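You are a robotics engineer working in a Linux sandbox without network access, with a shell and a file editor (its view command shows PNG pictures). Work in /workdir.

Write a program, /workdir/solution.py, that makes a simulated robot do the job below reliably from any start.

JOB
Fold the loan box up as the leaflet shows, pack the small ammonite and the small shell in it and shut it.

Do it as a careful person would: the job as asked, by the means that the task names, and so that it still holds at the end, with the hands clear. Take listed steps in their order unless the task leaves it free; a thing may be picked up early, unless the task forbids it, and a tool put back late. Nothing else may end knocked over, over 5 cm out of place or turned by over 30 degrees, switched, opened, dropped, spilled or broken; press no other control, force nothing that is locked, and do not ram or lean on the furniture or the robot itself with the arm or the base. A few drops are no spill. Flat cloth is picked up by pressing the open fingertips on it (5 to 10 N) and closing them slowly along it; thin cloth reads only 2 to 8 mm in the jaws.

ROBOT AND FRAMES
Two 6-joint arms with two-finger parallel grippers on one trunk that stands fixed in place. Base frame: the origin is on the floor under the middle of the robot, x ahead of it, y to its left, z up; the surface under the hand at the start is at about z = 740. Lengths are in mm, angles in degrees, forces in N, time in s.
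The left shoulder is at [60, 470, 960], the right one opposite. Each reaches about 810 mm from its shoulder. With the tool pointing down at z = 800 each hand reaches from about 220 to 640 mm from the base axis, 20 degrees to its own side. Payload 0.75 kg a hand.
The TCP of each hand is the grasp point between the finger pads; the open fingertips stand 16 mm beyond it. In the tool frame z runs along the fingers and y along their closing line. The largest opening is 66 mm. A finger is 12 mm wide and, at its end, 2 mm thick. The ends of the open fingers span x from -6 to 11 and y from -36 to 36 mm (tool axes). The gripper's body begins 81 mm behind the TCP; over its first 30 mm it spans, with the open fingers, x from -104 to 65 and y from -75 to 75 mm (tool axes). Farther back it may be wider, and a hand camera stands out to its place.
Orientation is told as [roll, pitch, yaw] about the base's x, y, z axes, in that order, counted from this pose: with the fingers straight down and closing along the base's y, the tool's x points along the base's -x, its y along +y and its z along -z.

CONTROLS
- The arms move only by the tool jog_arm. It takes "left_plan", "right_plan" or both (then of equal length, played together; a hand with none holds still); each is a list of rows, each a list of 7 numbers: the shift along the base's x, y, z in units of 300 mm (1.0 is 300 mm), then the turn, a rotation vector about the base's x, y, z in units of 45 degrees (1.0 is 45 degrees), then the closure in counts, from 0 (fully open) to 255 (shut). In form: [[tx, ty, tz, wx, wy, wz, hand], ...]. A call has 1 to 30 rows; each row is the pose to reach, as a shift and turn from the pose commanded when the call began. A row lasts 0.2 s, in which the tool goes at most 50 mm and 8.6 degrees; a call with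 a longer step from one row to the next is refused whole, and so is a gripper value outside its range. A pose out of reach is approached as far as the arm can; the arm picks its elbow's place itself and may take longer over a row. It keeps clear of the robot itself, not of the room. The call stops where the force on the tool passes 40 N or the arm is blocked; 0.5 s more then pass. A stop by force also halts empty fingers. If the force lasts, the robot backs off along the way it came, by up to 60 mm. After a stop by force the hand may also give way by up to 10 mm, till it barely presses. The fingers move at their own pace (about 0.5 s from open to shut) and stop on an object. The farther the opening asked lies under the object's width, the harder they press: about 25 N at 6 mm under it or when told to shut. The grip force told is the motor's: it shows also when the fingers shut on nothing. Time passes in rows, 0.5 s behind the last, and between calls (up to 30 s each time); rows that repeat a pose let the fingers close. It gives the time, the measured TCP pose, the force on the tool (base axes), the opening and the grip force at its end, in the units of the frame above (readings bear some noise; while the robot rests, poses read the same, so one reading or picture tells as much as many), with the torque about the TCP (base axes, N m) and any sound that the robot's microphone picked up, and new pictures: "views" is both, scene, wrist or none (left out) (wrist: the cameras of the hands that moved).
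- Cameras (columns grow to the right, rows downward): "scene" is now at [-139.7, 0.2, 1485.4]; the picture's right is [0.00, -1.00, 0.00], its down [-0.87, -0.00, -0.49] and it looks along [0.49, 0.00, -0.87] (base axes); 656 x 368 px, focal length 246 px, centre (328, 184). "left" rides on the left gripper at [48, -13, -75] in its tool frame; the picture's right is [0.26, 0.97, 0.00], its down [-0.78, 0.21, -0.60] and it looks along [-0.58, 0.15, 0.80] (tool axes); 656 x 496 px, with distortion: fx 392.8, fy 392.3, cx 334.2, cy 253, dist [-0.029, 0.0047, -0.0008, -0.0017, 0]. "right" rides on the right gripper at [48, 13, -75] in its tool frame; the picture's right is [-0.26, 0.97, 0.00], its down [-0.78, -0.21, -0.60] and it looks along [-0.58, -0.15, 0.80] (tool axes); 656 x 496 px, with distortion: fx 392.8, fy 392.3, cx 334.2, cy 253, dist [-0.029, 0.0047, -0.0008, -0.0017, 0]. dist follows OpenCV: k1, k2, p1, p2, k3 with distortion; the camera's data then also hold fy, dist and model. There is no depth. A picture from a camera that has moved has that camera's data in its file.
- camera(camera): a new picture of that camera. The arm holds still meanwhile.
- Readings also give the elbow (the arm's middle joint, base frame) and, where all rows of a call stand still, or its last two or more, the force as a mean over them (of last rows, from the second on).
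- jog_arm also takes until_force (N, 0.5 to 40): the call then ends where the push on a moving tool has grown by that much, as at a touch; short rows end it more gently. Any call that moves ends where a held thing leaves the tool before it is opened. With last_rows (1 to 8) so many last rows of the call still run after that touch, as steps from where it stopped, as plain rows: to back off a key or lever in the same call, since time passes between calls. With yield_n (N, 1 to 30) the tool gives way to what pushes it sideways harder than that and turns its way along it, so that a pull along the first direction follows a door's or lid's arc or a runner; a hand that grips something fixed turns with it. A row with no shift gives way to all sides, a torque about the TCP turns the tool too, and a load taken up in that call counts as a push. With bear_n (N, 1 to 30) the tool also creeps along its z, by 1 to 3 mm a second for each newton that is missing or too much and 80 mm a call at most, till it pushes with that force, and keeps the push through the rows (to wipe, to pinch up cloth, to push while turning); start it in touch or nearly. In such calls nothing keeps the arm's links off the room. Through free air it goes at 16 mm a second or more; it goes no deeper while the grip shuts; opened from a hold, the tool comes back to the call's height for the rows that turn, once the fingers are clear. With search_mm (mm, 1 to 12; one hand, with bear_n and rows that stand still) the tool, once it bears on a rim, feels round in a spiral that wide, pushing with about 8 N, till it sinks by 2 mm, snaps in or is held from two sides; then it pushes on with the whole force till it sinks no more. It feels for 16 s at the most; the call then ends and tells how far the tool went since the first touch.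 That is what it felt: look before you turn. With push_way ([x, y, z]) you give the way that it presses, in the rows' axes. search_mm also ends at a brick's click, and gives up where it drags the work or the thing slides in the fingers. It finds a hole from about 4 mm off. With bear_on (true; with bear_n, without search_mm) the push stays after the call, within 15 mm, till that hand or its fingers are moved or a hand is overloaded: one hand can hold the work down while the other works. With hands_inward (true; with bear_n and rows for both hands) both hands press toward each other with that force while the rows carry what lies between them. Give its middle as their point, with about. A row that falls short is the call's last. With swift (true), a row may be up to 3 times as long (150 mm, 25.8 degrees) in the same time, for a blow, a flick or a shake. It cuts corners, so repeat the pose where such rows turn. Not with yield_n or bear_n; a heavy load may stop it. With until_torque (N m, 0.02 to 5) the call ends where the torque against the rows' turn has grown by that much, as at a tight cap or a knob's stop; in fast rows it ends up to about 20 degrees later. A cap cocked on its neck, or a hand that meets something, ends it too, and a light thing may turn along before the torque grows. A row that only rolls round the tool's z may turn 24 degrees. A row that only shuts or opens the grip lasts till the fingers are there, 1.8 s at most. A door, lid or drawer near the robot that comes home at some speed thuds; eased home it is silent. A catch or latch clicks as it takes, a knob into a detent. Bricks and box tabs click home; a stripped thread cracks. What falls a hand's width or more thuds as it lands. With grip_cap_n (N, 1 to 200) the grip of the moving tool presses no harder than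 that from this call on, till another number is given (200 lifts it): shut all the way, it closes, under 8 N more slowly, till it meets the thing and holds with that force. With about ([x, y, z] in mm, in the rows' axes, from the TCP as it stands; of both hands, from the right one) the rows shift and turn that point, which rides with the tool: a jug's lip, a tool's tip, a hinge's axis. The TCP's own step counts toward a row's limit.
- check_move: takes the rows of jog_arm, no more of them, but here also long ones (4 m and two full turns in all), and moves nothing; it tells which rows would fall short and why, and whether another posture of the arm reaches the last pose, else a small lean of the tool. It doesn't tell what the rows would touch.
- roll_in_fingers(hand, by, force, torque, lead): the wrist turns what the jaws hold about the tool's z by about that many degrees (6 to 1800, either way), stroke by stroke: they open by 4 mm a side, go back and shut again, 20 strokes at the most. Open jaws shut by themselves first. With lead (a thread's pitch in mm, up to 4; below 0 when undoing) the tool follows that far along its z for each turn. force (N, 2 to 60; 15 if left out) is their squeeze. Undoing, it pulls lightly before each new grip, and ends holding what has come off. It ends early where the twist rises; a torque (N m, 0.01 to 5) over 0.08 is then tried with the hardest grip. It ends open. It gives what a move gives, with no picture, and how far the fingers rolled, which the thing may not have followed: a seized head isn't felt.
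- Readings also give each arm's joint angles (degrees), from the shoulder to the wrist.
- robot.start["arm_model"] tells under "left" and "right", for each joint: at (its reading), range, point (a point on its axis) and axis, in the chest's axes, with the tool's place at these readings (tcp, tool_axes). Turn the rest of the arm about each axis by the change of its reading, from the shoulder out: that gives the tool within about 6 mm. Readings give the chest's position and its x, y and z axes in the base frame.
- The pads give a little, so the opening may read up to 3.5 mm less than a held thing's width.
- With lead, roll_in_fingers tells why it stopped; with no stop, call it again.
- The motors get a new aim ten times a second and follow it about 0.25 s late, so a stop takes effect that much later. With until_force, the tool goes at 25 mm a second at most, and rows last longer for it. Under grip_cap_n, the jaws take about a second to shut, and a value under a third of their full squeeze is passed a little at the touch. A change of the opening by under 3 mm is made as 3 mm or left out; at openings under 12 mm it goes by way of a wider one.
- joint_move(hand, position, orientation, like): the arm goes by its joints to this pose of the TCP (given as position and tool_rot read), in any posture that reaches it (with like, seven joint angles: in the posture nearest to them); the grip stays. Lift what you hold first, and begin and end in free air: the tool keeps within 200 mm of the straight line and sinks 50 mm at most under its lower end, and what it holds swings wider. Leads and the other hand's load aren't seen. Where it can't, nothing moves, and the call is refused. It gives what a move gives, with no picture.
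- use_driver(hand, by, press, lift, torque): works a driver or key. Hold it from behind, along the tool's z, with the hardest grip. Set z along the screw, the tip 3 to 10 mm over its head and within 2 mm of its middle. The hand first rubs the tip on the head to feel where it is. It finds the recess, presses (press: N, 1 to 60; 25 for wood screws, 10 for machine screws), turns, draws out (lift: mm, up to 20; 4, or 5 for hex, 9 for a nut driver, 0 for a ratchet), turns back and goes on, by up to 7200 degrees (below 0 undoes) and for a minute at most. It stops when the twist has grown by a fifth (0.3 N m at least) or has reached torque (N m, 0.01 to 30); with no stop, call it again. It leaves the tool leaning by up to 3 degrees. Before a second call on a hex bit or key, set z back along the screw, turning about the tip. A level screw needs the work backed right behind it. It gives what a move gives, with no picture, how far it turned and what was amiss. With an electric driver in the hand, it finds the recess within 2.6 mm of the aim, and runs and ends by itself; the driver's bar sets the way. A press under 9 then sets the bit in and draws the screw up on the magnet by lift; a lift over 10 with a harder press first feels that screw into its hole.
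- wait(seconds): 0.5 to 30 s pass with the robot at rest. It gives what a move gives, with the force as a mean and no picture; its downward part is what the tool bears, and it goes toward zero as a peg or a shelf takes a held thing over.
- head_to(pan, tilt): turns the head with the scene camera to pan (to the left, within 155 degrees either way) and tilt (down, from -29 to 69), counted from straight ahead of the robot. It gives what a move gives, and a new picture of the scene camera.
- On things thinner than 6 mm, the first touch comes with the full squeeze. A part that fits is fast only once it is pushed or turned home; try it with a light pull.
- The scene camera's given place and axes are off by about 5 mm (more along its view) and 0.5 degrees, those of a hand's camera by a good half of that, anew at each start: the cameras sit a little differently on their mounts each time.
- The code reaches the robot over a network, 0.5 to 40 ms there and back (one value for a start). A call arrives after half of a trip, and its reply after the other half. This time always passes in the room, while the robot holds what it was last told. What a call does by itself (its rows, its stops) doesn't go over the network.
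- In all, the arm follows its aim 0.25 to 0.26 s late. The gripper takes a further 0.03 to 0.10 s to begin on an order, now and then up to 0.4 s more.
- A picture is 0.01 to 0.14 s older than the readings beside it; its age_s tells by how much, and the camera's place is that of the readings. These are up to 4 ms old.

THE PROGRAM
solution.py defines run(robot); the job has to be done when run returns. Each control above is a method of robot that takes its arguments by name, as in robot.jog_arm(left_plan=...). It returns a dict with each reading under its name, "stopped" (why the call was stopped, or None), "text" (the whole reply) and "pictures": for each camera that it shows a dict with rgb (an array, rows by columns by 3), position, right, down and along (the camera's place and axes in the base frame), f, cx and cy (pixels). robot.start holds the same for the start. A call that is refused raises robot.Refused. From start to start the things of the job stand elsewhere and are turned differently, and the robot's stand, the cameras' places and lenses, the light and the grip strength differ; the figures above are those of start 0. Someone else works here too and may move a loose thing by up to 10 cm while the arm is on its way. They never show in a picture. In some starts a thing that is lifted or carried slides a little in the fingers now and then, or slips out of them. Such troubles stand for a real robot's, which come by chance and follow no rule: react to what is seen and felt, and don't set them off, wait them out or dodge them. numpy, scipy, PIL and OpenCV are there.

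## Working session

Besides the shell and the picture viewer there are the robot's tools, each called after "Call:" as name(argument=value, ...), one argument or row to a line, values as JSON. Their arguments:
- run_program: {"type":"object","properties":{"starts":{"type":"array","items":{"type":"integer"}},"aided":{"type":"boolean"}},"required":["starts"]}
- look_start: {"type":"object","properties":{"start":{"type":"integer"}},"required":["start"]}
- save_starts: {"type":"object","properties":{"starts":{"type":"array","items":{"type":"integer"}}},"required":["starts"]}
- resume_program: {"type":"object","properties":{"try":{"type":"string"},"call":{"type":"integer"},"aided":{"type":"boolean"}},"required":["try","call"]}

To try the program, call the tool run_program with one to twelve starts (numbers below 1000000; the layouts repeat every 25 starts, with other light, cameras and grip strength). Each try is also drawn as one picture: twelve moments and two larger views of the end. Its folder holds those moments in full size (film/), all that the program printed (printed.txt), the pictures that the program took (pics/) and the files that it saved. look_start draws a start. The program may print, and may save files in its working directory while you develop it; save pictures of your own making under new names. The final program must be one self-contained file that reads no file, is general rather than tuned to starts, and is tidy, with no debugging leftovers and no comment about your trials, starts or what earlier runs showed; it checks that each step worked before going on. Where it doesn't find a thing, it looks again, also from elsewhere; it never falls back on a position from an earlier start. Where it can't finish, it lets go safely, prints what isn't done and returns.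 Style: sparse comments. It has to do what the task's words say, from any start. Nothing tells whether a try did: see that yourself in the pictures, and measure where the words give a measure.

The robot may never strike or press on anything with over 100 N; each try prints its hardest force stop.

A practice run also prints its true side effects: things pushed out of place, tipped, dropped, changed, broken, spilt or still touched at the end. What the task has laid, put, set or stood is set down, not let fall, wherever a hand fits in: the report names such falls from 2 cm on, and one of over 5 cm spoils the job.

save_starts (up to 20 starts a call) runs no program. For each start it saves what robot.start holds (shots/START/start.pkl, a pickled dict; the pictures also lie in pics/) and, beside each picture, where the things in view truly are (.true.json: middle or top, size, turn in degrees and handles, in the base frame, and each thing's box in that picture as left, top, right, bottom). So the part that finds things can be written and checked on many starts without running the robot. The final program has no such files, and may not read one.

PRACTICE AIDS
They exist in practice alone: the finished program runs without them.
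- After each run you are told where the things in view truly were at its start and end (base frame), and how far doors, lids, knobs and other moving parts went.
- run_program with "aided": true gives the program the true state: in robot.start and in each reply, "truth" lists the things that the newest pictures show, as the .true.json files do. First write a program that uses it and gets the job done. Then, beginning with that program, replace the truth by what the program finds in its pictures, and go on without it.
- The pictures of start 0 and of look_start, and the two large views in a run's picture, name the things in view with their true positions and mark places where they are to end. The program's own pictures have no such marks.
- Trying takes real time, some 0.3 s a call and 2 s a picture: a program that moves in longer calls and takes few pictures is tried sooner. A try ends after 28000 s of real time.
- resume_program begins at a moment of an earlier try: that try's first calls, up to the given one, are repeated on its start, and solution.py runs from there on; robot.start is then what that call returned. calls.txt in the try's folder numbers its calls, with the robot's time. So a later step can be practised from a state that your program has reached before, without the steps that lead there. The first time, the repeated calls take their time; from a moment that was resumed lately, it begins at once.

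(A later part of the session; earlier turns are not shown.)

Call:
run_program(
  starts=[100,101,102,104,105,106,107,108,109,110],
)

```text
start 100: the program ran to its end; ended at 1155 s after 504 calls; force stops 0; side effects: none; picture: runs/074_start100/film.png
truly, at the start (base frame, mm): loan box middle [353.0, -214.0, 741.0], turned 37.0 degrees; small ammonite middle [370.0, 270.0, 751.0], turned -174.0 degrees; loan box inside top [352.0, -213.0, 743.0], turned 37.0 degrees; small shell middle [322.0, 154.0, 751.0], turned -172.0 degrees; loan box right side middle [438.0, -151.0, 741.0], turned to -0.0 degrees (shut 90.0, open 0.0); loan box back wall middle [297.0, -139.0, 741.0], turned to -0.0 degrees (shut 90.0, open 0.0); loan box front wall middle [409.0, -290.0, 741.0], turned to -0.0 degrees (shut 90.0, open 0.0); loan box left side middle [268.0, -278.0, 741.0], turned to -0.0 degrees (shut 90.0, open 0.0); loan box wall top middle [426.0, -312.0, 741.0], turned to -0.0 degrees (shut 90.0, open 0.0); loan box right back ear middle [383.0, -76.0, 741.0], turned to 0.0 degrees (shut 90.0, open 0.0); loan box right front ear middle [495.0, -227.0, 741.0], turned to -0.0 degrees (shut 90.0, open 0.0); loan box right lid wing middle [319.0, -9.0, 741.0], turned to 0.0 degrees (shut 90.0, open 0.0); loan box inner wall middle [442.0, -334.0, 741.0], turned to 0.0 degrees (shut 90.0, open 0.0); loan box left back ear middle [213.0, -203.0, 741.0], turned to 0.0 degrees (shut 90.0, open 0.0); loan box left front ear middle [325.0, -354.0, 741.0], turned to -0.0 degrees (shut 90.0, open 0.0); loan box lid middle [244.0, -68.0, 741.0], turned to -0.0 degrees (shut 90.0, open 0.0)
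truly, at the end (base frame, mm): loan box middle [362.0, 109.0, 741.0], turned -179.0 degrees; girdle plate middle [370.0, 678.0, 801.0], turned 0.0 degrees; loan box wall top middle [361.0, 175.0, 791.0], turned to 84.2 degrees (shut 90.0, open 0.0); loan box front wall middle [361.0, 179.0, 766.0], turned to 89.4 degrees (shut 90.0, open 0.0); loan box right front ear middle [308.0, 174.0, 766.0], turned to 89.6 degrees (shut 90.0, open 0.0); loan box inner wall middle [361.0, 171.0, 767.0], turned to 94.9 degrees (shut 90.0, open 0.0); loan box lid flap middle [361.0, 167.0, 771.0], turned to 87.1 degrees (shut 90.0, open 0.0); girdle plate middle [370.0, 723.0, 801.0], turned 0.0 degrees; girdle holder middle [370.0, 700.0, 750.0], turned -90.0 degrees; loan box lid middle [362.0, 102.0, 791.0], turned to 92.5 degrees (shut 90.0, open 0.0); loan box right lid wing middle [285.0, 104.0, 772.0], turned to 91.0 degrees (shut 90.0, open 0.0); loan box right side middle [280.0, 108.0, 766.0], turned to 89.2 degrees (shut 90.0, open 0.0); loan box left lid wing middle [438.0, 106.0, 772.0], turned to 93.3 degrees (shut 90.0, open 0.0); loan box left side middle [444.0, 110.0, 766.0], turned to 89.2 degrees (shut 90.0, open 0.0); skull middle [215.0, 752.0, 752.0], turned -90.0 degrees; loan box right back ear middle [309.0, 42.0, 766.0], turned to 89.4 degrees (shut 90.0, open 0.0)
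truly, parts that move: loan box right side turns from 90 (shut) to 0 (open) degrees: -0 at the start, -0 to 139.6 on the way, 89.2 at the end; loan box back wall turns from 90 (shut) to 0 (open) degrees: -0 at the start, -1 to 90.5 on the way, 87.4 at the end; loan box front wall turns from 90 (shut) to 0 (open) degrees: -0 at the start, -1.4 to 90.7 on the way, 89.4 at the end; loan box left side turns from 90 (shut) to 0 (open) degrees: -0 at the start, -0 to 136.5 on the way, 89.2 at the end; loan box wall top turns from 90 (shut) to 0 (open) degrees: -0 at the start, -0.6 to 84.4 on the way, 84.2 at the end; loan box right back ear turns from 90 (shut) to 0 (open) degrees: 0 at the start, -10.5 to 149.1 on the way, 89.4 at the end; loan box right front ear turns from 90 (shut) to 0 (open) degrees: -0 at the start, -10.5 to 150.1 on the way, 89.6 at the end; loan box right lid wing turns from 90 (shut) to 0 (open) degrees: 0 at the start, 0 to 157 on the way, 91 at the end

start 101: the program ran to its end; ended at 1086 s after 504 calls; force stops 0; side effects: none; picture: runs/074_start101/film.png
truly, at the start (base frame, mm): loan box middle [360.0, -92.0, 741.0], turned -170.0 degrees; small ammonite middle [420.0, 243.0, 751.0], turned -99.0 degrees; loan box inside top [360.0, -94.0, 743.0], turned -170.0 degrees; small shell middle [359.0, 117.0, 751.0], turned 174.0 degrees; loan box back wall middle [376.0, -184.0, 741.0], turned to -0.0 degrees (shut 90.0, open 0.0); loan box left back ear middle [480.0, -165.0, 741.0], turned to 0.0 degrees (shut 90.0, open 0.0); loan box left side middle [464.0, -73.0, 741.0], turned to -0.0 degrees (shut 90.0, open 0.0); loan box lid middle [391.0, -271.0, 741.0], turned to 0.0 degrees (shut 90.0,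 open 0.0); loan box right back ear middle [271.0, -202.0, 741.0], turned to 0.0 degrees (shut 90.0, open 0.0); loan box right side middle [255.0, -110.0, 741.0], turned to -0.0 degrees (shut 90.0, open 0.0); loan box left lid wing middle [486.0, -258.0, 741.0], turned to 0.0 degrees (shut 90.0, open 0.0); loan box front wall middle [343.0, 1.0, 741.0], turned to -0.0 degrees (shut 90.0, open 0.0); loan box right lid wing middle [298.0, -291.0, 741.0], turned to 0.0 degrees (shut 90.0, open 0.0); loan box left front ear middle [448.0, 20.0, 741.0], turned to -0.0 degrees (shut 90.0, open 0.0); loan box wall top middle [339.0, 28.0, 741.0], turned to -0.0 degrees (shut 90.0, open 0.0); loan box right front ear middle [239.0, -17.0, 741.0], turned to -0.0 degrees (shut 90.0, open 0.0)
truly, at the end (base frame, mm): loan box middle [350.0, 108.0, 741.0], turned -179.0 degrees; loan box wall top middle [349.0, 174.0, 791.0], turned to 84.0 degrees (shut 90.0, open 0.0); loan box right front ear middle [297.0, 173.0, 766.0], turned to 89.6 degrees (shut 90.0, open 0.0); girdle plate middle [420.0, 678.0, 801.0], turned 0.0 degrees; loan box front wall middle [349.0, 177.0, 766.0], turned to 89.4 degrees (shut 90.0, open 0.0); loan box inner wall middle [349.0, 170.0, 767.0], turned to 95.2 degrees (shut 90.0, open 0.0); loan box lid flap middle [349.0, 165.0, 771.0], turned to 87.2 degrees (shut 90.0, open 0.0); girdle plate middle [420.0, 723.0, 801.0], turned 0.0 degrees; girdle holder middle [420.0, 700.0, 750.0], turned -90.0 degrees; loan box lid middle [350.0, 100.0, 791.0], turned to 92.4 degrees (shut 90.0, open 0.0); loan box right lid wing middle [273.0, 103.0, 772.0], turned to 91.9 degrees (shut 90.0, open 0.0); loan box right side middle [268.0, 107.0, 766.0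], turned to 89.2 degrees (shut 90.0, open 0.0); skull middle [265.0, 752.0, 752.0], turned -90.0 degrees; loan box left side middle [432.0, 108.0, 766.0], turned to 89.2 degrees (shut 90.0, open 0.0); loan box right back ear middle [296.0, 41.0, 766.0], turned to 89.5 degrees (shut 90.0, open 0.0); loan box back wall middle [350.0, 37.0, 766.0], turned to 87.4 degrees (shut 90.0, open 0.0)
truly, parts that move: loan box back wall turns from 90 (shut) to 0 (open) degrees: -0 at the start, -2 to 90.5 on the way, 87.4 at the end; loan box left back ear turns from 90 (shut) to 0 (open) degrees: 0 at the start, -4 to 150 on the way, 89.4 at the end; loan box left side turns from 90 (shut) to 0 (open) degrees: -0 at the start, -0 to 136.5 on the way, 89.2 at the end; loan box lid turns from 90 (shut) to 0 (open) degrees: 0 at the start, -0.2 to 92.4 on the way, 92.4 at the end; loan box right back ear turns from 90 (shut) to 0 (open) degrees: 0 at the start, -13.1 to 149.7 on the way, 89.5 at the end; loan box right side turns from 90 (shut) to 0 (open) degrees: -0 at the start, -0 to 140.8 on the way, 89.2 at the end; loan box left lid wing turns from 90 (shut) to 0 (open) degrees: 0 at the start, 0 to 165.4 on the way, 96.3 at the end; loan box front wall turns from 90 (shut) to 0 (open) degrees: -0 at the start, -4 to 90.8 on the way, 89.4 at the end

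start 102: the program ran to its end; ended at 1155 s after 538 calls; force stops 0; side effects: none; picture: runs/074_start102/film.png
truly, at the start (base frame, mm): loan box middle [461.0, -87.0, 741.0], turned 144.0 degrees; small ammonite middle [480.0, 168.0, 751.0], turned -65.0 degrees; loan box inside top [460.0, -89.0, 743.0], turned 144.0 degrees; small shell middle [332.0, 170.0, 751.0], turned 50.0 degrees; loan box right front ear middle [431.0, 52.0, 741.0], turned to -0.0 degrees (shut 90.0, open 0.0); loan box right back ear middle [320.0, -101.0, 741.0], turned to 0.0 degrees (shut 90.0, open 0.0); loan box right lid wing middle [275.0, -181.0, 741.0], turned to 0.0 degrees (shut 90.0, open 0.0); loan box right side middle [375.0, -25.0, 741.0], turned to -0.0 degrees (shut 90.0, open 0.0); loan box inner wall middle [548.0, 33.0, 741.0], turned to 0.0 degrees (shut 90.0, open 0.0); loan box back wall middle [406.0, -163.0, 741.0], turned to -0.0 degrees (shut 90.0, open 0.0); loan box wall top middle [532.0, 11.0, 741.0], turned to -0.0 degrees (shut 90.0, open 0.0); loan box lid middle [354.0, -235.0, 741.0], turned to -0.0 degrees (shut 90.0, open 0.0); loan box front wall middle [516.0, -11.0, 741.0], turned to -0.0 degrees (shut 90.0, open 0.0); loan box lid flap middle [304.0, -303.0, 741.0], turned to 0.0 degrees (shut 90.0, open 0.0); loan box left lid wing middle [429.0, -293.0, 741.0], turned to 0.0 degrees (shut 90.0, open 0.0); loan box left back ear middle [492.0, -225.0, 741.0], turned to 0.0 degrees (shut 90.0, open 0.0)
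truly, at the end (base frame, mm): loan box middle [355.0, 109.0, 741.0], turned 179.0 degrees; loan box wall top middle [356.0, 175.0, 791.0], turned to 79.5 degrees (shut 90.0, open 0.0); loan box right front ear middle [304.0, 175.0, 766.0], turned to 89.6 degrees (shut 90.0, open 0.0); loan box front wall middle [356.0, 178.0, 766.0], turned to 89.5 degrees (shut 90.0, open 0.0); loan box inner wall middle [356.0, 171.0, 768.0], turned to 99.5 degrees (shut 90.0, open 0.0); loan box lid flap middle [356.0, 166.0, 770.0], turned to 87.1 degrees (shut 90.0, open 0.0); girdle plate middle [420.0, 728.0, 801.0], turned 0.0 degrees; loan box lid middle [355.0, 102.0, 790.0], turned to 92.5 degrees (shut 90.0, open 0.0); loan box right side middle [274.0, 110.0, 766.0], turned to 89.2 degrees (shut 90.0, open 0.0); loan box right lid wing middle [279.0, 106.0, 772.0], turned to 91.0 degrees (shut 90.0, open 0.0); loan box left side middle [437.0, 108.0, 766.0], turned to 89.2 degrees (shut 90.0, open 0.0); girdle plate middle [420.0, 773.0, 801.0], turned 0.0 degrees; girdle holder middle [420.0, 750.0, 750.0], turned -90.0 degrees; skull middle [265.0, 802.0, 752.0], turned -90.0 degrees; loan box right back ear middle [300.0, 43.0, 766.0], turned to 89.5 degrees (shut 90.0, open 0.0); loan box back wall middle [355.0, 38.0, 766.0], turned to 87.4 degrees (shut 90.0, open 0.0)
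truly, parts that move: loan box right front ear turns from 90 (shut) to 0 (open) degrees: -0 at the start, -13.6 to 149.1 on the way, 89.6 at the end; loan box right back ear turns from 90 (shut) to 0 (open) degrees: 0 at the start, -13.6 to 148.9 on the way, 89.5 at the end; loan box right lid wing turns from 90 (shut) to 0 (open) degrees: 0 at the start, 0 to 156.3 on the way, 91 at the end; loan box right side turns from 90 (shut) to 0 (open) degrees: -0 at the start, -0 to 141.1 on the way, 89.2 at the end; loan box inner wall turns from 90 (shut) to 0 (open) degrees: 0 at the start, 0 to 120.1 on the way, 99.5 at the end; loan box back wall turns from 90 (shut) to 0 (open) degrees: -0 at the start, -1.3 to 90.5 on the way, 87.4 at the end; loan box wall top turns from 90 (shut) to 0 (open) degrees: -0 at the start, -0.7 to 79.7 on the way, 79.5 at the end; loan box lid turns from 90 (shut) to 0 (open) degrees: -0 at the start, -0.3 to 92.6 on the way, 92.5 at the end

start 104: the program ran to its end; ended at 1152 s after 534 calls; force stops 0; side effects: none; picture: runs/074_start104/film.png
truly, at the start (base frame, mm): loan box middle [440.0, -142.0, 741.0], turned 144.0 degrees; small ammonite middle [320.0, 226.0, 751.0], turned -29.0 degrees; loan box inside top [439.0, -143.0, 743.0], turned 144.0 degrees; small shell middle [393.0, 120.0, 751.0], turned -149.0 degrees; loan box right back ear middle [299.0, -153.0, 741.0], turned to 0.0 degrees (shut 90.0, open 0.0); loan box right side middle [355.0, -78.0, 741.0], turned to -0.0 degrees (shut 90.0, open 0.0); loan box back wall middle [384.0, -217.0, 741.0], turned to -0.0 degrees (shut 90.0, open 0.0); loan box right lid wing middle [253.0, -234.0, 741.0], turned to 0.0 degrees (shut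 90.0, open 0.0); loan box lid middle [332.0, -288.0, 741.0], turned to -0.0 degrees (shut 90.0, open 0.0); loan box right front ear middle [411.0, -2.0, 741.0], turned to -0.0 degrees (shut 90.0, open 0.0); loan box front wall middle [496.0, -66.0, 741.0], turned to -0.0 degrees (shut 90.0, open 0.0); loan box left back ear middle [470.0, -279.0, 741.0], turned to 0.0 degrees (shut 90.0, open 0.0); loan box wall top middle [512.0, -44.0, 741.0], turned to -0.0 degrees (shut 90.0, open 0.0); loan box left side middle [525.0, -205.0, 741.0], turned to -0.0 degrees (shut 90.0, open 0.0); loan box lid flap middle [282.0, -356.0, 741.0], turned to 0.0 degrees (shut 90.0, open 0.0); loan box left lid wing middle [407.0, -347.0, 741.0], turned to 0.0 degrees (shut 90.0, open 0.0)
truly, at the end (base frame, mm): loan box middle [364.0, 106.0, 741.0], turned -180.0 degrees; loan box wall top middle [364.0, 172.0, 791.0], turned to 83.2 degrees (shut 90.0, open 0.0); loan box right front ear middle [311.0, 171.0, 766.0], turned to 89.6 degrees (shut 90.0, open 0.0); loan box front wall middle [364.0, 175.0, 766.0], turned to 89.4 degrees (shut 90.0, open 0.0); loan box inner wall middle [364.0, 168.0, 767.0], turned to 95.9 degrees (shut 90.0, open 0.0); loan box lid flap middle [364.0, 163.0, 770.0], turned to 87.0 degrees (shut 90.0, open 0.0); girdle plate middle [470.0, 678.0, 801.0], turned 0.0 degrees; girdle plate middle [470.0, 723.0, 801.0], turned 0.0 degrees; loan box lid middle [364.0, 99.0, 790.0], turned to 92.7 degrees (shut 90.0, open 0.0); loan box right side middle [282.0, 105.0, 766.0], turned to 89.2 degrees (shut 90.0, open 0.0); loan box right lid wing middle [287.0, 101.0, 772.0], turned to 90.3 degrees (shut 90.0, open 0.0); girdle holder middle [470.0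, 700.0, 750.0], turned -90.0 degrees; skull middle [315.0, 752.0, 752.0], turned -90.0 degrees; loan box left side middle [446.0, 106.0, 766.0], turned to 89.2 degrees (shut 90.0, open 0.0); loan box back wall middle [364.0, 36.0, 766.0], turned to 87.4 degrees (shut 90.0, open 0.0)
truly, parts that move: loan box right back ear turns from 90 (shut) to 0 (open) degrees: 0 at the start, -14.8 to 149.1 on the way, 89.5 at the end; loan box right side turns from 90 (shut) to 0 (open) degrees: -0 at the start, -0 to 141.6 on the way, 89.2 at the end; loan box back wall turns from 90 (shut) to 0 (open) degrees: -0 at the start, -1.4 to 90.5 on the way, 87.4 at the end; loan box right lid wing turns from 90 (shut) to 0 (open) degrees: 0 at the start, 0 to 155 on the way, 90.3 at the end; loan box lid turns from 90 (shut) to 0 (open) degrees: -0 at the start, -0.1 to 92.7 on the way, 92.7 at the end; loan box right front ear turns from 90 (shut) to 0 (open) degrees: -0 at the start, -14.8 to 149.5 on the way, 89.6 at the end; loan box front wall turns from 90 (shut) to 0 (open) degrees: -0 at the start, -0.2 to 90.8 on the way, 89.4 at the end; loan box left back ear turns from 90 (shut) to 0 (open) degrees: 0 at the start, -5.5 to 147.9 on the way, 89.5 at the end

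start 105: the program ran to its end; ended at 1131 s after 490 calls; force stops 0; side effects: none; picture: runs/074_start105/film.png
truly, at the start (base frame, mm): loan box middle [426.0, -197.0, 741.0], turned 149.0 degrees; small ammonite middle [410.0, 98.0, 751.0], turned 84.0 degrees; loan box inside top [425.0, -198.0, 743.0], turned 149.0 degrees; small shell middle [279.0, -17.0, 751.0], turned 37.0 degrees; loan box back wall middle [378.0, -277.0, 741.0], turned to -0.0 degrees (shut 90.0, open 0.0); loan box right back ear middle [287.0, -223.0, 741.0], turned to 0.0 degrees (shut 90.0, open 0.0); loan box right side middle [335.0, -142.0, 741.0], turned to -0.0 degrees (shut 90.0, open 0.0); loan box right front ear middle [384.0, -61.0, 741.0], turned to -0.0 degrees (shut 90.0, open 0.0); loan box lid middle [333.0, -353.0, 741.0], turned to -0.0 degrees (shut 90.0, open 0.0); loan box right lid wing middle [249.0, -307.0, 741.0], turned to 0.0 degrees (shut 90.0, open 0.0); loan box front wall middle [474.0, -116.0, 741.0], turned to -0.0 degrees (shut 90.0, open 0.0); loan box left back ear middle [469.0, -331.0, 741.0], turned to 0.0 degrees (shut 90.0, open 0.0); loan box left side middle [517.0, -251.0, 741.0], turned to -0.0 degrees (shut 90.0, open 0.0); loan box wall top middle [488.0, -92.0, 741.0], turned to -0.0 degrees (shut 90.0, open 0.0); loan box inner wall middle [502.0, -69.0, 741.0], turned to 0.0 degrees (shut 90.0, open 0.0); loan box left lid wing middle [413.0, -405.0, 741.0], turned to 0.0 degrees (shut 90.0, open 0.0)
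truly, at the end (base frame, mm): loan box middle [356.0, 106.0, 741.0], turned 179.0 degrees; girdle plate middle [420.0, 578.0, 801.0], turned 0.0 degrees; girdle plate middle [420.0, 623.0, 801.0], turned 0.0 degrees; girdle holder middle [420.0, 600.0, 750.0], turned -90.0 degrees; loan box wall top middle [356.0, 172.0, 791.0], turned to 81.6 degrees (shut 90.0, open 0.0); skull middle [265.0, 652.0, 752.0], turned -90.0 degrees; loan box right front ear middle [304.0, 173.0, 766.0], turned to 89.6 degrees (shut 90.0, open 0.0); loan box front wall middle [356.0, 176.0, 766.0], turned to 89.5 degrees (shut 90.0, open 0.0); loan box inner wall middle [356.0, 168.0, 767.0], turned to 97.5 degrees (shut 90.0, open 0.0); loan box lid flap middle [356.0, 164.0, 771.0], turned to 87.1 degrees (shut 90.0, open 0.0); loan box lid middle [356.0, 99.0, 791.0], turned to 92.5 degrees (shut 90.0, open 0.0); loan box right lid wing middle [279.0, 103.0, 772.0], turned to 92.3 degrees (shut 90.0, open 0.0); loan box right side middle [274.0, 107.0, 766.0], turned to 89.2 degrees (shut 90.0, open 0.0); loan box left side middle [437.0, 105.0, 766.0], turned to 89.2 degrees (shut 90.0, open 0.0); narrow tail bone middle [260.0, 788.0, 772.0], turned 0.0 degrees; loan box right back ear middle [301.0, 41.0, 766.0], turned to 89.5 degrees (shut 90.0, open 0.0)
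truly, parts that move: loan box back wall turns from 90 (shut) to 0 (open) degrees: -0 at the start, -0.7 to 90.5 on the way, 87.4 at the end; loan box right back ear turns from 90 (shut) to 0 (open) degrees: 0 at the start, -11.7 to 149.4 on the way, 89.5 at the end; loan box right side turns from 90 (shut) to 0 (open) degrees: -0 at the start, -0 to 140.2 on the way, 89.2 at the end; loan box right front ear turns from 90 (shut) to 0 (open) degrees: -0 at the start, -11.7 to 149.3 on the way, 89.6 at the end; loan box lid turns from 90 (shut) to 0 (open) degrees: -0 at the start, -0.1 to 92.5 on the way, 92.5 at the end; loan box right lid wing turns from 90 (shut) to 0 (open) degrees: 0 at the start, 0 to 158.6 on the way, 92.3 at the end; loan box front wall turns from 90 (shut) to 0 (open) degrees: -0 at the start, -1.5 to 90.7 on the way, 89.5 at the end; loan box left back ear turns from 90 (shut) to 0 (open) degrees: 0 at the start, -4.3 to 148.4 on the way, 89.5 at the end

start 106: the program ran to its end; ended at 1166 s after 538 calls; force stops 0; side effects: none; picture: runs/074_start106/film.png
truly, at the start (base frame, mm): loan box middle [380.0, -123.0, 741.0], turned 174.0 degrees; small ammonite middle [440.0, 81.0, 751.0], turned 108.0 degrees; loan box inside top [380.0, -125.0, 743.0], turned 174.0 degrees; small shell middle [581.0, 100.0, 751.0], turned -70.0 degrees; loan box back wall middle [371.0, -216.0, 741.0], turned to -0.0 degrees (shut 90.0, open 0.0); loan box left back ear middle [477.0, -226.0, 741.0], turned to 0.0 degrees (shut 90.0, open 0.0); loan box lid middle [363.0, -305.0, 741.0], turned to -0.0 degrees (shut 90.0, open 0.0); loan box left lid wing middle [457.0, -317.0, 741.0], turned to 0.0 degrees (shut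 90.0, open 0.0); girdle plate middle [470.0, 673.0, 801.0], turned 0.0 degrees; loan box left side middle [486.0, -133.0, 741.0], turned to -0.0 degrees (shut 90.0, open 0.0); girdle plate middle [470.0, 628.0, 801.0], turned 0.0 degrees; loan box right back ear middle [266.0, -206.0, 741.0], turned to 0.0 degrees (shut 90.0, open 0.0); loan box right lid wing middle [267.0, -298.0, 741.0], turned to 0.0 degrees (shut 90.0, open 0.0); loan box lid flap middle [355.0, -388.0, 741.0], turned to 0.0 degrees (shut 90.0, open 0.0); skull middle [315.0, 702.0, 752.0], turned -90.0 degrees; narrow tail bone middle [310.0, 838.0, 772.0], turned 0.0 degrees
truly, at the end (base frame, mm): loan box middle [346.0, 108.0, 741.0], turned 180.0 degrees; loan box wall top middle [347.0, 174.0, 791.0], turned to 83.6 degrees (shut 90.0, open 0.0); girdle plate middle [470.0, 628.0, 801.0], turned 0.0 degrees; loan box right front ear middle [294.0, 174.0, 766.0], turned to 89.6 degrees (shut 90.0, open 0.0); loan box front wall middle [347.0, 177.0, 766.0], turned to 89.4 degrees (shut 90.0, open 0.0); loan box inner wall middle [347.0, 170.0, 767.0], turned to 95.5 degrees (shut 90.0, open 0.0); loan box lid flap middle [347.0, 166.0, 764.0], turned to 84.4 degrees (shut 90.0, open 0.0); girdle plate middle [470.0, 673.0, 801.0], turned 0.0 degrees; skull middle [315.0, 702.0, 752.0], turned -90.0 degrees; girdle holder middle [470.0, 650.0, 750.0], turned -90.0 degrees; loan box lid middle [346.0, 101.0, 787.0], turned to 95.3 degrees (shut 90.0, open 0.0); loan box right side middle [265.0, 108.0, 766.0], turned to 89.7 degrees (shut 90.0, open 0.0); loan box right lid wing middle [270.0, 103.0, 769.0], turned to 90.8 degrees (shut 90.0, open 0.0); loan box left side middle [428.0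, 107.0, 766.0], turned to 89.7 degrees (shut 90.0, open 0.0); loan box back wall middle [346.0, 38.0, 766.0], turned to 87.6 degrees (shut 90.0, open 0.0)
truly, parts that move: loan box back wall turns from 90 (shut) to 0 (open) degrees: -0 at the start, -1.8 to 90.5 on the way, 87.6 at the end; loan box left back ear turns from 90 (shut) to 0 (open) degrees: 0 at the start, -4.8 to 148.6 on the way, 89.5 at the end; loan box lid turns from 90 (shut) to 0 (open) degrees: -0 at the start, -0.1 to 95.3 on the way, 95.3 at the end; loan box left lid wing turns from 90 (shut) to 0 (open) degrees: 0 at the start, 0 to 160.9 on the way, 93.4 at the end; loan box left side turns from 90 (shut) to 0 (open) degrees: -0 at the start, -0 to 136.8 on the way, 89.7 at the end; loan box right back ear turns from 90 (shut) to 0 (open) degrees: 0 at the start, -13.6 to 149.3 on the way, 89.6 at the end; loan box right lid wing turns from 90 (shut) to 0 (open) degrees: 0 at the start, 0 to 155.9 on the way, 90.8 at the end; loan box lid flap turns from 90 (shut) to 0 (open) degrees: 0 at the start, 0 to 102.6 on the way, 84.4 at the end

start 107: the program ran to its end; ended at 1154 s after 498 calls; force stops 0; side effects: none; picture: runs/074_start107/film.png
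truly, at the start (base frame, mm): loan box middle [385.0, -104.0, 741.0], turned 143.0 degrees; small ammonite middle [427.0, 163.0, 751.0], turned 103.0 degrees; loan box inside top [384.0, -105.0, 743.0], turned 143.0 degrees; small shell middle [495.0, 255.0, 751.0], turned -82.0 degrees; loan box right side middle [300.0, -40.0, 741.0], turned to -0.0 degrees (shut 90.0, open 0.0); loan box back wall middle [328.0, -179.0, 741.0], turned to -0.0 degrees (shut 90.0, open 0.0); loan box right back ear middle [244.0, -114.0, 741.0], turned to 0.0 degrees (shut 90.0, open 0.0); loan box front wall middle [441.0, -29.0, 741.0], turned to -0.0 degrees (shut 90.0, open 0.0); loan box right front ear middle [358.0, 36.0, 741.0], turned to -0.0 degrees (shut 90.0, open 0.0); loan box wall top middle [458.0, -7.0, 741.0], turned to -0.0 degrees (shut 90.0, open 0.0); loan box left side middle [469.0, -168.0, 741.0], turned to -0.0 degrees (shut 90.0, open 0.0); loan box left back ear middle [413.0, -242.0, 741.0], turned to 0.0 degrees (shut 90.0, open 0.0); loan box inner wall middle [475.0, 15.0, 741.0], turned to 0.0 degrees (shut 90.0, open 0.0); loan box lid middle [274.0, -249.0, 741.0], turned to 0.0 degrees (shut 90.0, open 0.0); loan box left front ear middle [527.0, -93.0, 741.0], turned to -0.0 degrees (shut 90.0, open 0.0); loan box right lid wing middle [197.0, -194.0, 741.0], turned to 0.0 degrees (shut 90.0, open 0.0)
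truly, at the end (base frame, mm): loan box middle [351.0, 112.0, 741.0], turned 180.0 degrees; girdle plate middle [370.0, 678.0, 801.0], turned 0.0 degrees; loan box wall top middle [351.0, 178.0, 791.0], turned to 80.8 degrees (shut 90.0, open 0.0); loan box front wall middle [351.0, 182.0, 766.0], turned to 89.5 degrees (shut 90.0, open 0.0); loan box inner wall middle [351.0, 174.0, 767.0], turned to 98.3 degrees (shut 90.0, open 0.0); loan box lid flap middle [351.0, 170.0, 771.0], turned to 87.3 degrees (shut 90.0, open 0.0); loan box left front ear middle [404.0, 178.0, 766.0], turned to 89.6 degrees (shut 90.0, open 0.0); girdle plate middle [370.0, 723.0, 801.0], turned 0.0 degrees; girdle holder middle [370.0, 700.0, 750.0], turned -90.0 degrees; loan box lid middle [351.0, 105.0, 791.0], turned to 92.3 degrees (shut 90.0, open 0.0); loan box right lid wing middle [274.0, 109.0, 772.0], turned to 89.7 degrees (shut 90.0, open 0.0); loan box right side middle [269.0, 113.0, 766.0], turned to 89.2 degrees (shut 90.0, open 0.0); loan box left lid wing middle [427.0, 108.0, 772.0], turned to 94.1 degrees (shut 90.0, open 0.0); loan box left side middle [433.0, 112.0, 766.0], turned to 89.2 degrees (shut 90.0, open 0.0); skull middle [215.0, 752.0, 752.0], turned -90.0 degrees; loan box back wall middle [350.0, 42.0, 766.0], turned to 87.4 degrees (shut 90.0, open 0.0)
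truly, parts that move: loan box right side turns from 90 (shut) to 0 (open) degrees: -0 at the start, -0 to 140.7 on the way, 89.2 at the end; loan box back wall turns from 90 (shut) to 0 (open) degrees: -0 at the start, -1 to 90.5 on the way, 87.4 at the end; loan box right back ear turns from 90 (shut) to 0 (open) degrees: 0 at the start, -12.8 to 149.1 on the way, 89.6 at the end; loan box front wall turns from 90 (shut) to 0 (open) degrees: -0 at the start, -2.1 to 90.7 on the way, 89.5 at the end; loan box right front ear turns from 90 (shut) to 0 (open) degrees: -0 at the start, -12.9 to 149.8 on the way, 89.6 at the end; loan box wall top turns from 90 (shut) to 0 (open) degrees: -0 at the start, -0.1 to 81 on the way, 80.8 at the end; loan box left side turns from 90 (shut) to 0 (open) degrees: -0 at the start, -0 to 137.3 on the way, 89.2 at the end; loan box left back ear turns from 90 (shut) to 0 (open) degrees: 0 at the start, -5.7 to 148.2 on the way, 89.5 at the end

start 108: the program ran to its end; ended at 1096 s after 505 calls; force stops 0; side effects: none; picture: runs/074_start108/film.png
truly, at the start (base frame, mm): loan box middle [367.0, -132.0, 741.0], turned 171.0 degrees; small ammonite middle [269.0, 115.0, 751.0], turned -74.0 degrees; loan box inside top [367.0, -133.0, 743.0], turned 171.0 degrees; small shell middle [348.0, 226.0, 751.0], turned -105.0 degrees; loan box right side middle [262.0, -115.0, 741.0], turned to -0.0 degrees (shut 90.0, open 0.0); loan box front wall middle [382.0, -39.0, 741.0], turned to -0.0 degrees (shut 90.0, open 0.0); loan box back wall middle [352.0, -224.0, 741.0], turned to -0.0 degrees (shut 90.0, open 0.0); loan box right front ear middle [277.0, -21.0, 741.0], turned to -0.0 degrees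 (shut 90.0, open 0.0); loan box wall top middle [386.0, -12.0, 741.0], turned to -0.0 degrees (shut 90.0, open 0.0); loan box right back ear middle [247.0, -207.0, 741.0], turned to 0.0 degrees (shut 90.0, open 0.0); loan box left side middle [472.0, -149.0, 741.0], turned to -0.0 degrees (shut 90.0, open 0.0); loan box inner wall middle [391.0, 15.0, 741.0], turned to 0.0 degrees (shut 90.0, open 0.0); loan box left front ear middle [487.0, -55.0, 741.0], turned to -0.0 degrees (shut 90.0, open 0.0); loan box left back ear middle [457.0, -241.0, 741.0], turned to 0.0 degrees (shut 90.0, open 0.0); loan box lid middle [338.0, -312.0, 741.0], turned to -0.0 degrees (shut 90.0, open 0.0); loan box right lid wing middle [243.0, -299.0, 741.0], turned to 0.0 degrees (shut 90.0, open 0.0)
truly, at the end (base frame, mm): loan box middle [354.0, 111.0, 741.0], turned 179.0 degrees; loan box wall top middle [355.0, 177.0, 791.0], turned to 83.4 degrees (shut 90.0, open 0.0); loan box right front ear middle [302.0, 178.0, 766.0], turned to 89.6 degrees (shut 90.0, open 0.0); girdle plate middle [420.0, 678.0, 801.0], turned 0.0 degrees; loan box front wall middle [355.0, 180.0, 766.0], turned to 89.5 degrees (shut 90.0, open 0.0); loan box inner wall middle [355.0, 173.0, 767.0], turned to 96.3 degrees (shut 90.0, open 0.0); loan box lid flap middle [355.0, 169.0, 771.0], turned to 86.7 degrees (shut 90.0, open 0.0); girdle plate middle [420.0, 723.0, 801.0], turned 0.0 degrees; girdle holder middle [420.0, 700.0, 750.0], turned -90.0 degrees; loan box lid middle [354.0, 104.0, 791.0], turned to 92.3 degrees (shut 90.0, open 0.0); loan box right lid wing middle [277.0, 108.0, 772.0], turned to 91.5 degrees (shut 90.0, open 0.0); loan box right side middle [272.0, 112.0, 766.0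], turned to 89.2 degrees (shut 90.0, open 0.0); skull middle [265.0, 752.0, 752.0], turned -90.0 degrees; loan box left side middle [436.0, 109.0, 766.0], turned to 89.2 degrees (shut 90.0, open 0.0); loan box right back ear middle [298.0, 46.0, 766.0], turned to 89.4 degrees (shut 90.0, open 0.0); loan box back wall middle [352.0, 41.0, 766.0], turned to 87.4 degrees (shut 90.0, open 0.0)
truly, parts that move: loan box right side turns from 90 (shut) to 0 (open) degrees: -0 at the start, -0 to 141 on the way, 89.2 at the end; loan box front wall turns from 90 (shut) to 0 (open) degrees: -0 at the start, -1.5 to 90.7 on the way, 89.5 at the end; loan box back wall turns from 90 (shut) to 0 (open) degrees: -0 at the start, -2.3 to 90.5 on the way, 87.4 at the end; loan box right front ear turns from 90 (shut) to 0 (open) degrees: -0 at the start, -13.5 to 149.8 on the way, 89.6 at the end; loan box wall top turns from 90 (shut) to 0 (open) degrees: -0 at the start, -0.1 to 83.4 on the way, 83.4 at the end; loan box right back ear turns from 90 (shut) to 0 (open) degrees: 0 at the start, -13.5 to 149.4 on the way, 89.4 at the end; loan box left side turns from 90 (shut) to 0 (open) degrees: -0 at the start, -0 to 136.6 on the way, 89.2 at the end; loan box inner wall turns from 90 (shut) to 0 (open) degrees: 0 at the start, 0 to 120.5 on the way, 96.3 at the end

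start 109: the program ran to its end; ended at 1188 s after 527 calls; force stops 0; side effects: none; picture: runs/074_start109/film.png
truly, at the start (base frame, mm): loan box middle [348.0, -144.0, 741.0], turned -156.0 degrees; small ammonite middle [455.0, 72.0, 751.0], turned -34.0 degrees; loan box inside top [348.0, -145.0, 743.0], turned -156.0 degrees; small shell middle [522.0, -41.0, 751.0], turned -1.0 degrees; loan box back wall middle [385.0, -230.0, 741.0], turned to -0.0 degrees (shut 90.0, open 0.0); loan box right back ear middle [288.0, -272.0, 741.0], turned to 0.0 degrees (shut 90.0, open 0.0); loan box inner wall middle [288.0, -7.0, 741.0], turned to 0.0 degrees (shut 90.0, open 0.0); loan box right side middle [250.0, -186.0, 741.0], turned to -0.0 degrees (shut 90.0, open 0.0); loan box lid middle [420.0, -311.0, 741.0], turned to -0.0 degrees (shut 90.0, open 0.0); loan box left front ear middle [407.0, -14.0, 741.0], turned to -0.0 degrees (shut 90.0, open 0.0); loan box left back ear middle [482.0, -187.0, 741.0], turned to 0.0 degrees (shut 90.0, open 0.0); loan box wall top middle [299.0, -32.0, 741.0], turned to -0.0 degrees (shut 90.0, open 0.0); loan box left side middle [445.0, -101.0, 741.0], turned to -0.0 degrees (shut 90.0, open 0.0); loan box right lid wing middle [334.0, -352.0, 741.0], turned to 0.0 degrees (shut 90.0, open 0.0); loan box front wall middle [310.0, -58.0, 741.0], turned to -0.0 degrees (shut 90.0, open 0.0); loan box left lid wing middle [509.0, -276.0, 741.0], turned to 0.0 degrees (shut 90.0, open 0.0)
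truly, at the end (base frame, mm): loan box middle [345.0, 107.0, 741.0], turned 180.0 degrees; girdle plate middle [420.0, 528.0, 801.0], turned 0.0 degrees; girdle plate middle [420.0, 573.0, 801.0], turned 0.0 degrees; girdle holder middle [420.0, 550.0, 750.0], turned -90.0 degrees; skull middle [265.0, 602.0, 752.0], turned -90.0 degrees; loan box wall top middle [346.0, 173.0, 791.0], turned to 82.3 degrees (shut 90.0, open 0.0); loan box right front ear middle [293.0, 174.0, 766.0], turned to 89.6 degrees (shut 90.0, open 0.0); loan box front wall middle [346.0, 177.0, 766.0], turned to 89.5 degrees (shut 90.0, open 0.0); loan box inner wall middle [346.0, 169.0, 767.0], turned to 96.8 degrees (shut 90.0, open 0.0); loan box lid flap middle [346.0, 165.0, 770.0], turned to 87.0 degrees (shut 90.0, open 0.0); narrow tail bone middle [260.0, 738.0, 772.0], turned 0.0 degrees; loan box lid middle [345.0, 100.0, 790.0], turned to 92.6 degrees (shut 90.0, open 0.0); loan box right side middle [263.0, 108.0, 766.0], turned to 89.2 degrees (shut 90.0, open 0.0); loan box right lid wing middle [269.0, 104.0, 772.0], turned to 91.8 degrees (shut 90.0, open 0.0); loan box left side middle [427.0, 107.0, 766.0], turned to 89.2 degrees (shut 90.0, open 0.0); vertebra holder middle [260.0, 770.0, 749.0], turned -90.0 degrees
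truly, parts that move: loan box back wall turns from 90 (shut) to 0 (open) degrees: -0 at the start, -1.3 to 90.5 on the way, 87.4 at the end; loan box right back ear turns from 90 (shut) to 0 (open) degrees: 0 at the start, -14.3 to 149.7 on the way, 89.5 at the end; loan box inner wall turns from 90 (shut) to 0 (open) degrees: 0 at the start, 0 to 120.1 on the way, 96.8 at the end; loan box right side turns from 90 (shut) to 0 (open) degrees: -0 at the start, -0 to 141.4 on the way, 89.2 at the end; loan box lid turns from 90 (shut) to 0 (open) degrees: -0 at the start, -0.1 to 92.6 on the way, 92.6 at the end; loan box left front ear turns from 90 (shut) to 0 (open) degrees: -0 at the start, -2.2 to 148.1 on the way, 89.6 at the end; loan box left back ear turns from 90 (shut) to 0 (open) degrees: 0 at the start, -2.2 to 146.5 on the way, 89.5 at the end; loan box wall top turns from 90 (shut) to 0 (open) degrees: -0 at the start, -0.1 to 82.5 on the way, 82.3 at the end

start 110: the program ran to its end; ended at 1075 s after 482 calls; force stops 0; side effects: none; picture: runs/074_start110/film.png
truly, at the start (base frame, mm): loan box middle [310.0, -188.0, 741.0], turned 174.0 degrees; small ammonite middle [330.0, 113.0, 751.0], turned 116.0 degrees; loan box inside top [310.0, -190.0, 743.0], turned 174.0 degrees; small shell middle [389.0, 36.0, 751.0], turned 71.0 degrees; loan box left lid wing middle [385.0, -382.0, 741.0], turned to 0.0 degrees (shut 90.0, open 0.0); loan box inner wall middle [326.0, -40.0, 741.0], turned to 0.0 degrees (shut 90.0, open 0.0); loan box left back ear middle [406.0, -292.0, 741.0], turned to 0.0 degrees (shut 90.0, open 0.0); loan box wall top middle [323.0, -67.0, 741.0], turned to -0.0 degrees (shut 90.0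, open 0.0); loan box front wall middle [320.0, -95.0, 741.0], turned to -0.0 degrees (shut 90.0, open 0.0); loan box lid middle [291.0, -369.0, 741.0], turned to 0.0 degrees (shut 90.0, open 0.0); loan box left front ear middle [426.0, -105.0, 741.0], turned to -0.0 degrees (shut 90.0, open 0.0); loan box lid flap middle [282.0, -453.0, 741.0], turned to 0.0 degrees (shut 90.0, open 0.0); loan box right front ear middle [215.0, -82.0, 741.0], turned to -0.0 degrees (shut 90.0, open 0.0); loan box back wall middle [300.0, -281.0, 741.0], turned to -0.0 degrees (shut 90.0, open 0.0); loan box left side middle [416.0, -199.0, 741.0], turned to -0.0 degrees (shut 90.0, open 0.0); box leaflet middle [661.0, -155.0, 873.0], turned -88.0 degrees
truly, at the end (base frame, mm): loan box middle [356.0, 109.0, 741.0], turned -178.0 degrees; girdle plate middle [370.0, 628.0, 801.0], turned 0.0 degrees; girdle plate middle [370.0, 673.0, 801.0], turned 0.0 degrees; loan box wall top middle [353.0, 175.0, 791.0], turned to 80.5 degrees (shut 90.0, open 0.0); girdle holder middle [370.0, 650.0, 750.0], turned -90.0 degrees; loan box front wall middle [353.0, 178.0, 766.0], turned to 89.5 degrees (shut 90.0, open 0.0); loan box right front ear middle [301.0, 173.0, 766.0], turned to 89.6 degrees (shut 90.0, open 0.0); loan box inner wall middle [353.0, 171.0, 767.0], turned to 98.5 degrees (shut 90.0, open 0.0); loan box lid flap middle [354.0, 166.0, 771.0], turned to 87.2 degrees (shut 90.0, open 0.0); skull middle [215.0, 702.0, 752.0], turned -90.0 degrees; loan box lid middle [356.0, 101.0, 791.0], turned to 92.5 degrees (shut 90.0, open 0.0); loan box right lid wing middle [279.0, 102.0, 772.0], turned to 90.9 degrees (shut 90.0, open 0.0); loan box right side middle [274.0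, 106.0, 766.0], turned to 89.2 degrees (shut 90.0, open 0.0); loan box left side middle [437.0, 111.0, 766.0], turned to 89.2 degrees (shut 90.0, open 0.0); loan box back wall middle [358.0, 38.0, 766.0], turned to 87.4 degrees (shut 90.0, open 0.0)
truly, parts that move: loan box left lid wing turns from 90 (shut) to 0 (open) degrees: 0 at the start, 0 to 163 on the way, 94.9 at the end; loan box inner wall turns from 90 (shut) to 0 (open) degrees: 0 at the start, 0 to 121.5 on the way, 98.5 at the end; loan box left back ear turns from 90 (shut) to 0 (open) degrees: 0 at the start, -5.2 to 148.3 on the way, 89.6 at the end; loan box wall top turns from 90 (shut) to 0 (open) degrees: -0 at the start, -0.1 to 80.7 on the way, 80.5 at the end; loan box front wall turns from 90 (shut) to 0 (open) degrees: -0 at the start, -1.6 to 90.7 on the way, 89.5 at the end; loan box lid turns from 90 (shut) to 0 (open) degrees: 0 at the start, -0.1 to 92.5 on the way, 92.5 at the end; loan box left front ear turns from 90 (shut) to 0 (open) degrees: -0 at the start, -5.2 to 147.7 on the way, 89.6 at the end; loan box lid flap turns from 90 (shut) to 0 (open) degrees: 0 at the start, 0 to 102.2 on the way, 87.2 at the end
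```

```bash
cd /workdir; ls; ls runs | tail -20; ls runs/074_start106 runs/074_start106/film runs/074_start106/pics | head -150; cmp <(cat src/*.py) solution.py && echo same
```

```text
__pycache__
dev
m.png
m1.png
m2.png
mosaic.png
old
pics
runs
shots
solution.py
src
start0
069_start65
070_start65
071_start28
071_start3
071_start67
071_start69
071_start70
071_start71
072_start0
073_start0
074_start100
074_start101
074_start102
074_start104
074_start105
074_start106
074_start107
074_start108
074_start109
074_start110
runs/074_start106:
calls.txt
film
film.png
pics
printed.txt
solution.py

runs/074_start106/film:
00_0s.png
01_40s.png
02_87s.png
03_122s.png
04_169s.png
05_277s.png
06_391s.png
07_606s.png
08_708s.png
09_836s.png
10_1007s.png
11_1166s.png

runs/074_start106/pics:
000_left.json
000_left.png
000_right.json
000_right.png
000_scene.json
000_scene.png
003_scene.json
003_scene.png
006_left.json
006_left.png
008_left.json
008_left.png
011_left.json
011_left.png
014_left.json
014_left.png
016_left.json
016_left.png
019_left.json
019_left.png
021_left.json
021_left.png
027_right.json
027_right.png
030_right.json
030_right.png
032_right.json
032_right.png
036_right.json
036_right.png
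038_right.json
038_right.png
041_right.json
041_right.png
044_right.json
044_right.png
048_scene.json
048_scene.png
049_scene.json
049_scene.png
051_left.json
051_left.png
065_scene.json
065_scene.png
067_left.json
067_left.png
080_scene.json
080_scene.png
082_right.json
082_right.png
095_right.json
095_right.png
099_right.json
099_right.png
102_right.json
102_right.png
104_right.json
104_right.png
108_right.json
108_right.png
110_right.json
110_right.png
112_right.json
112_right.png
115_right.json
115_right.png
121_left.json
121_left.png
123_left.json
123_left.png
126_left.json
126_left.png
128_left.json
128_left.png
130_left.json
130_left.png
133_left.json
133_left.png
135_left.json
135_left.png
146_right.json
146_right.png
163_right.json
163_right.png
174_right.json
174_right.png
180_right.json
180_right.png
197_right.json
197_right.png
207_right.json
207_right.png
217_right.json
217_right.png
232_right.json
232_right.png
245_right.json
245_right.png
253_left.json
253_left.png
266_left.json
266_left.png
279_left.json
279_left.png
289_left.json
289_left.png
301_left.json
301_left.png
314_left.json
314_left.png
354_left.json
354_left.png
365_right.json
365_right.png
377_right.json
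377_right.png
387_right.json
387_right.png
405_right.json
405_right.png
407_right.json
407_right.png
418_right.json
418_right.png
434_right.json
434_right.png
441_right.json
same
```

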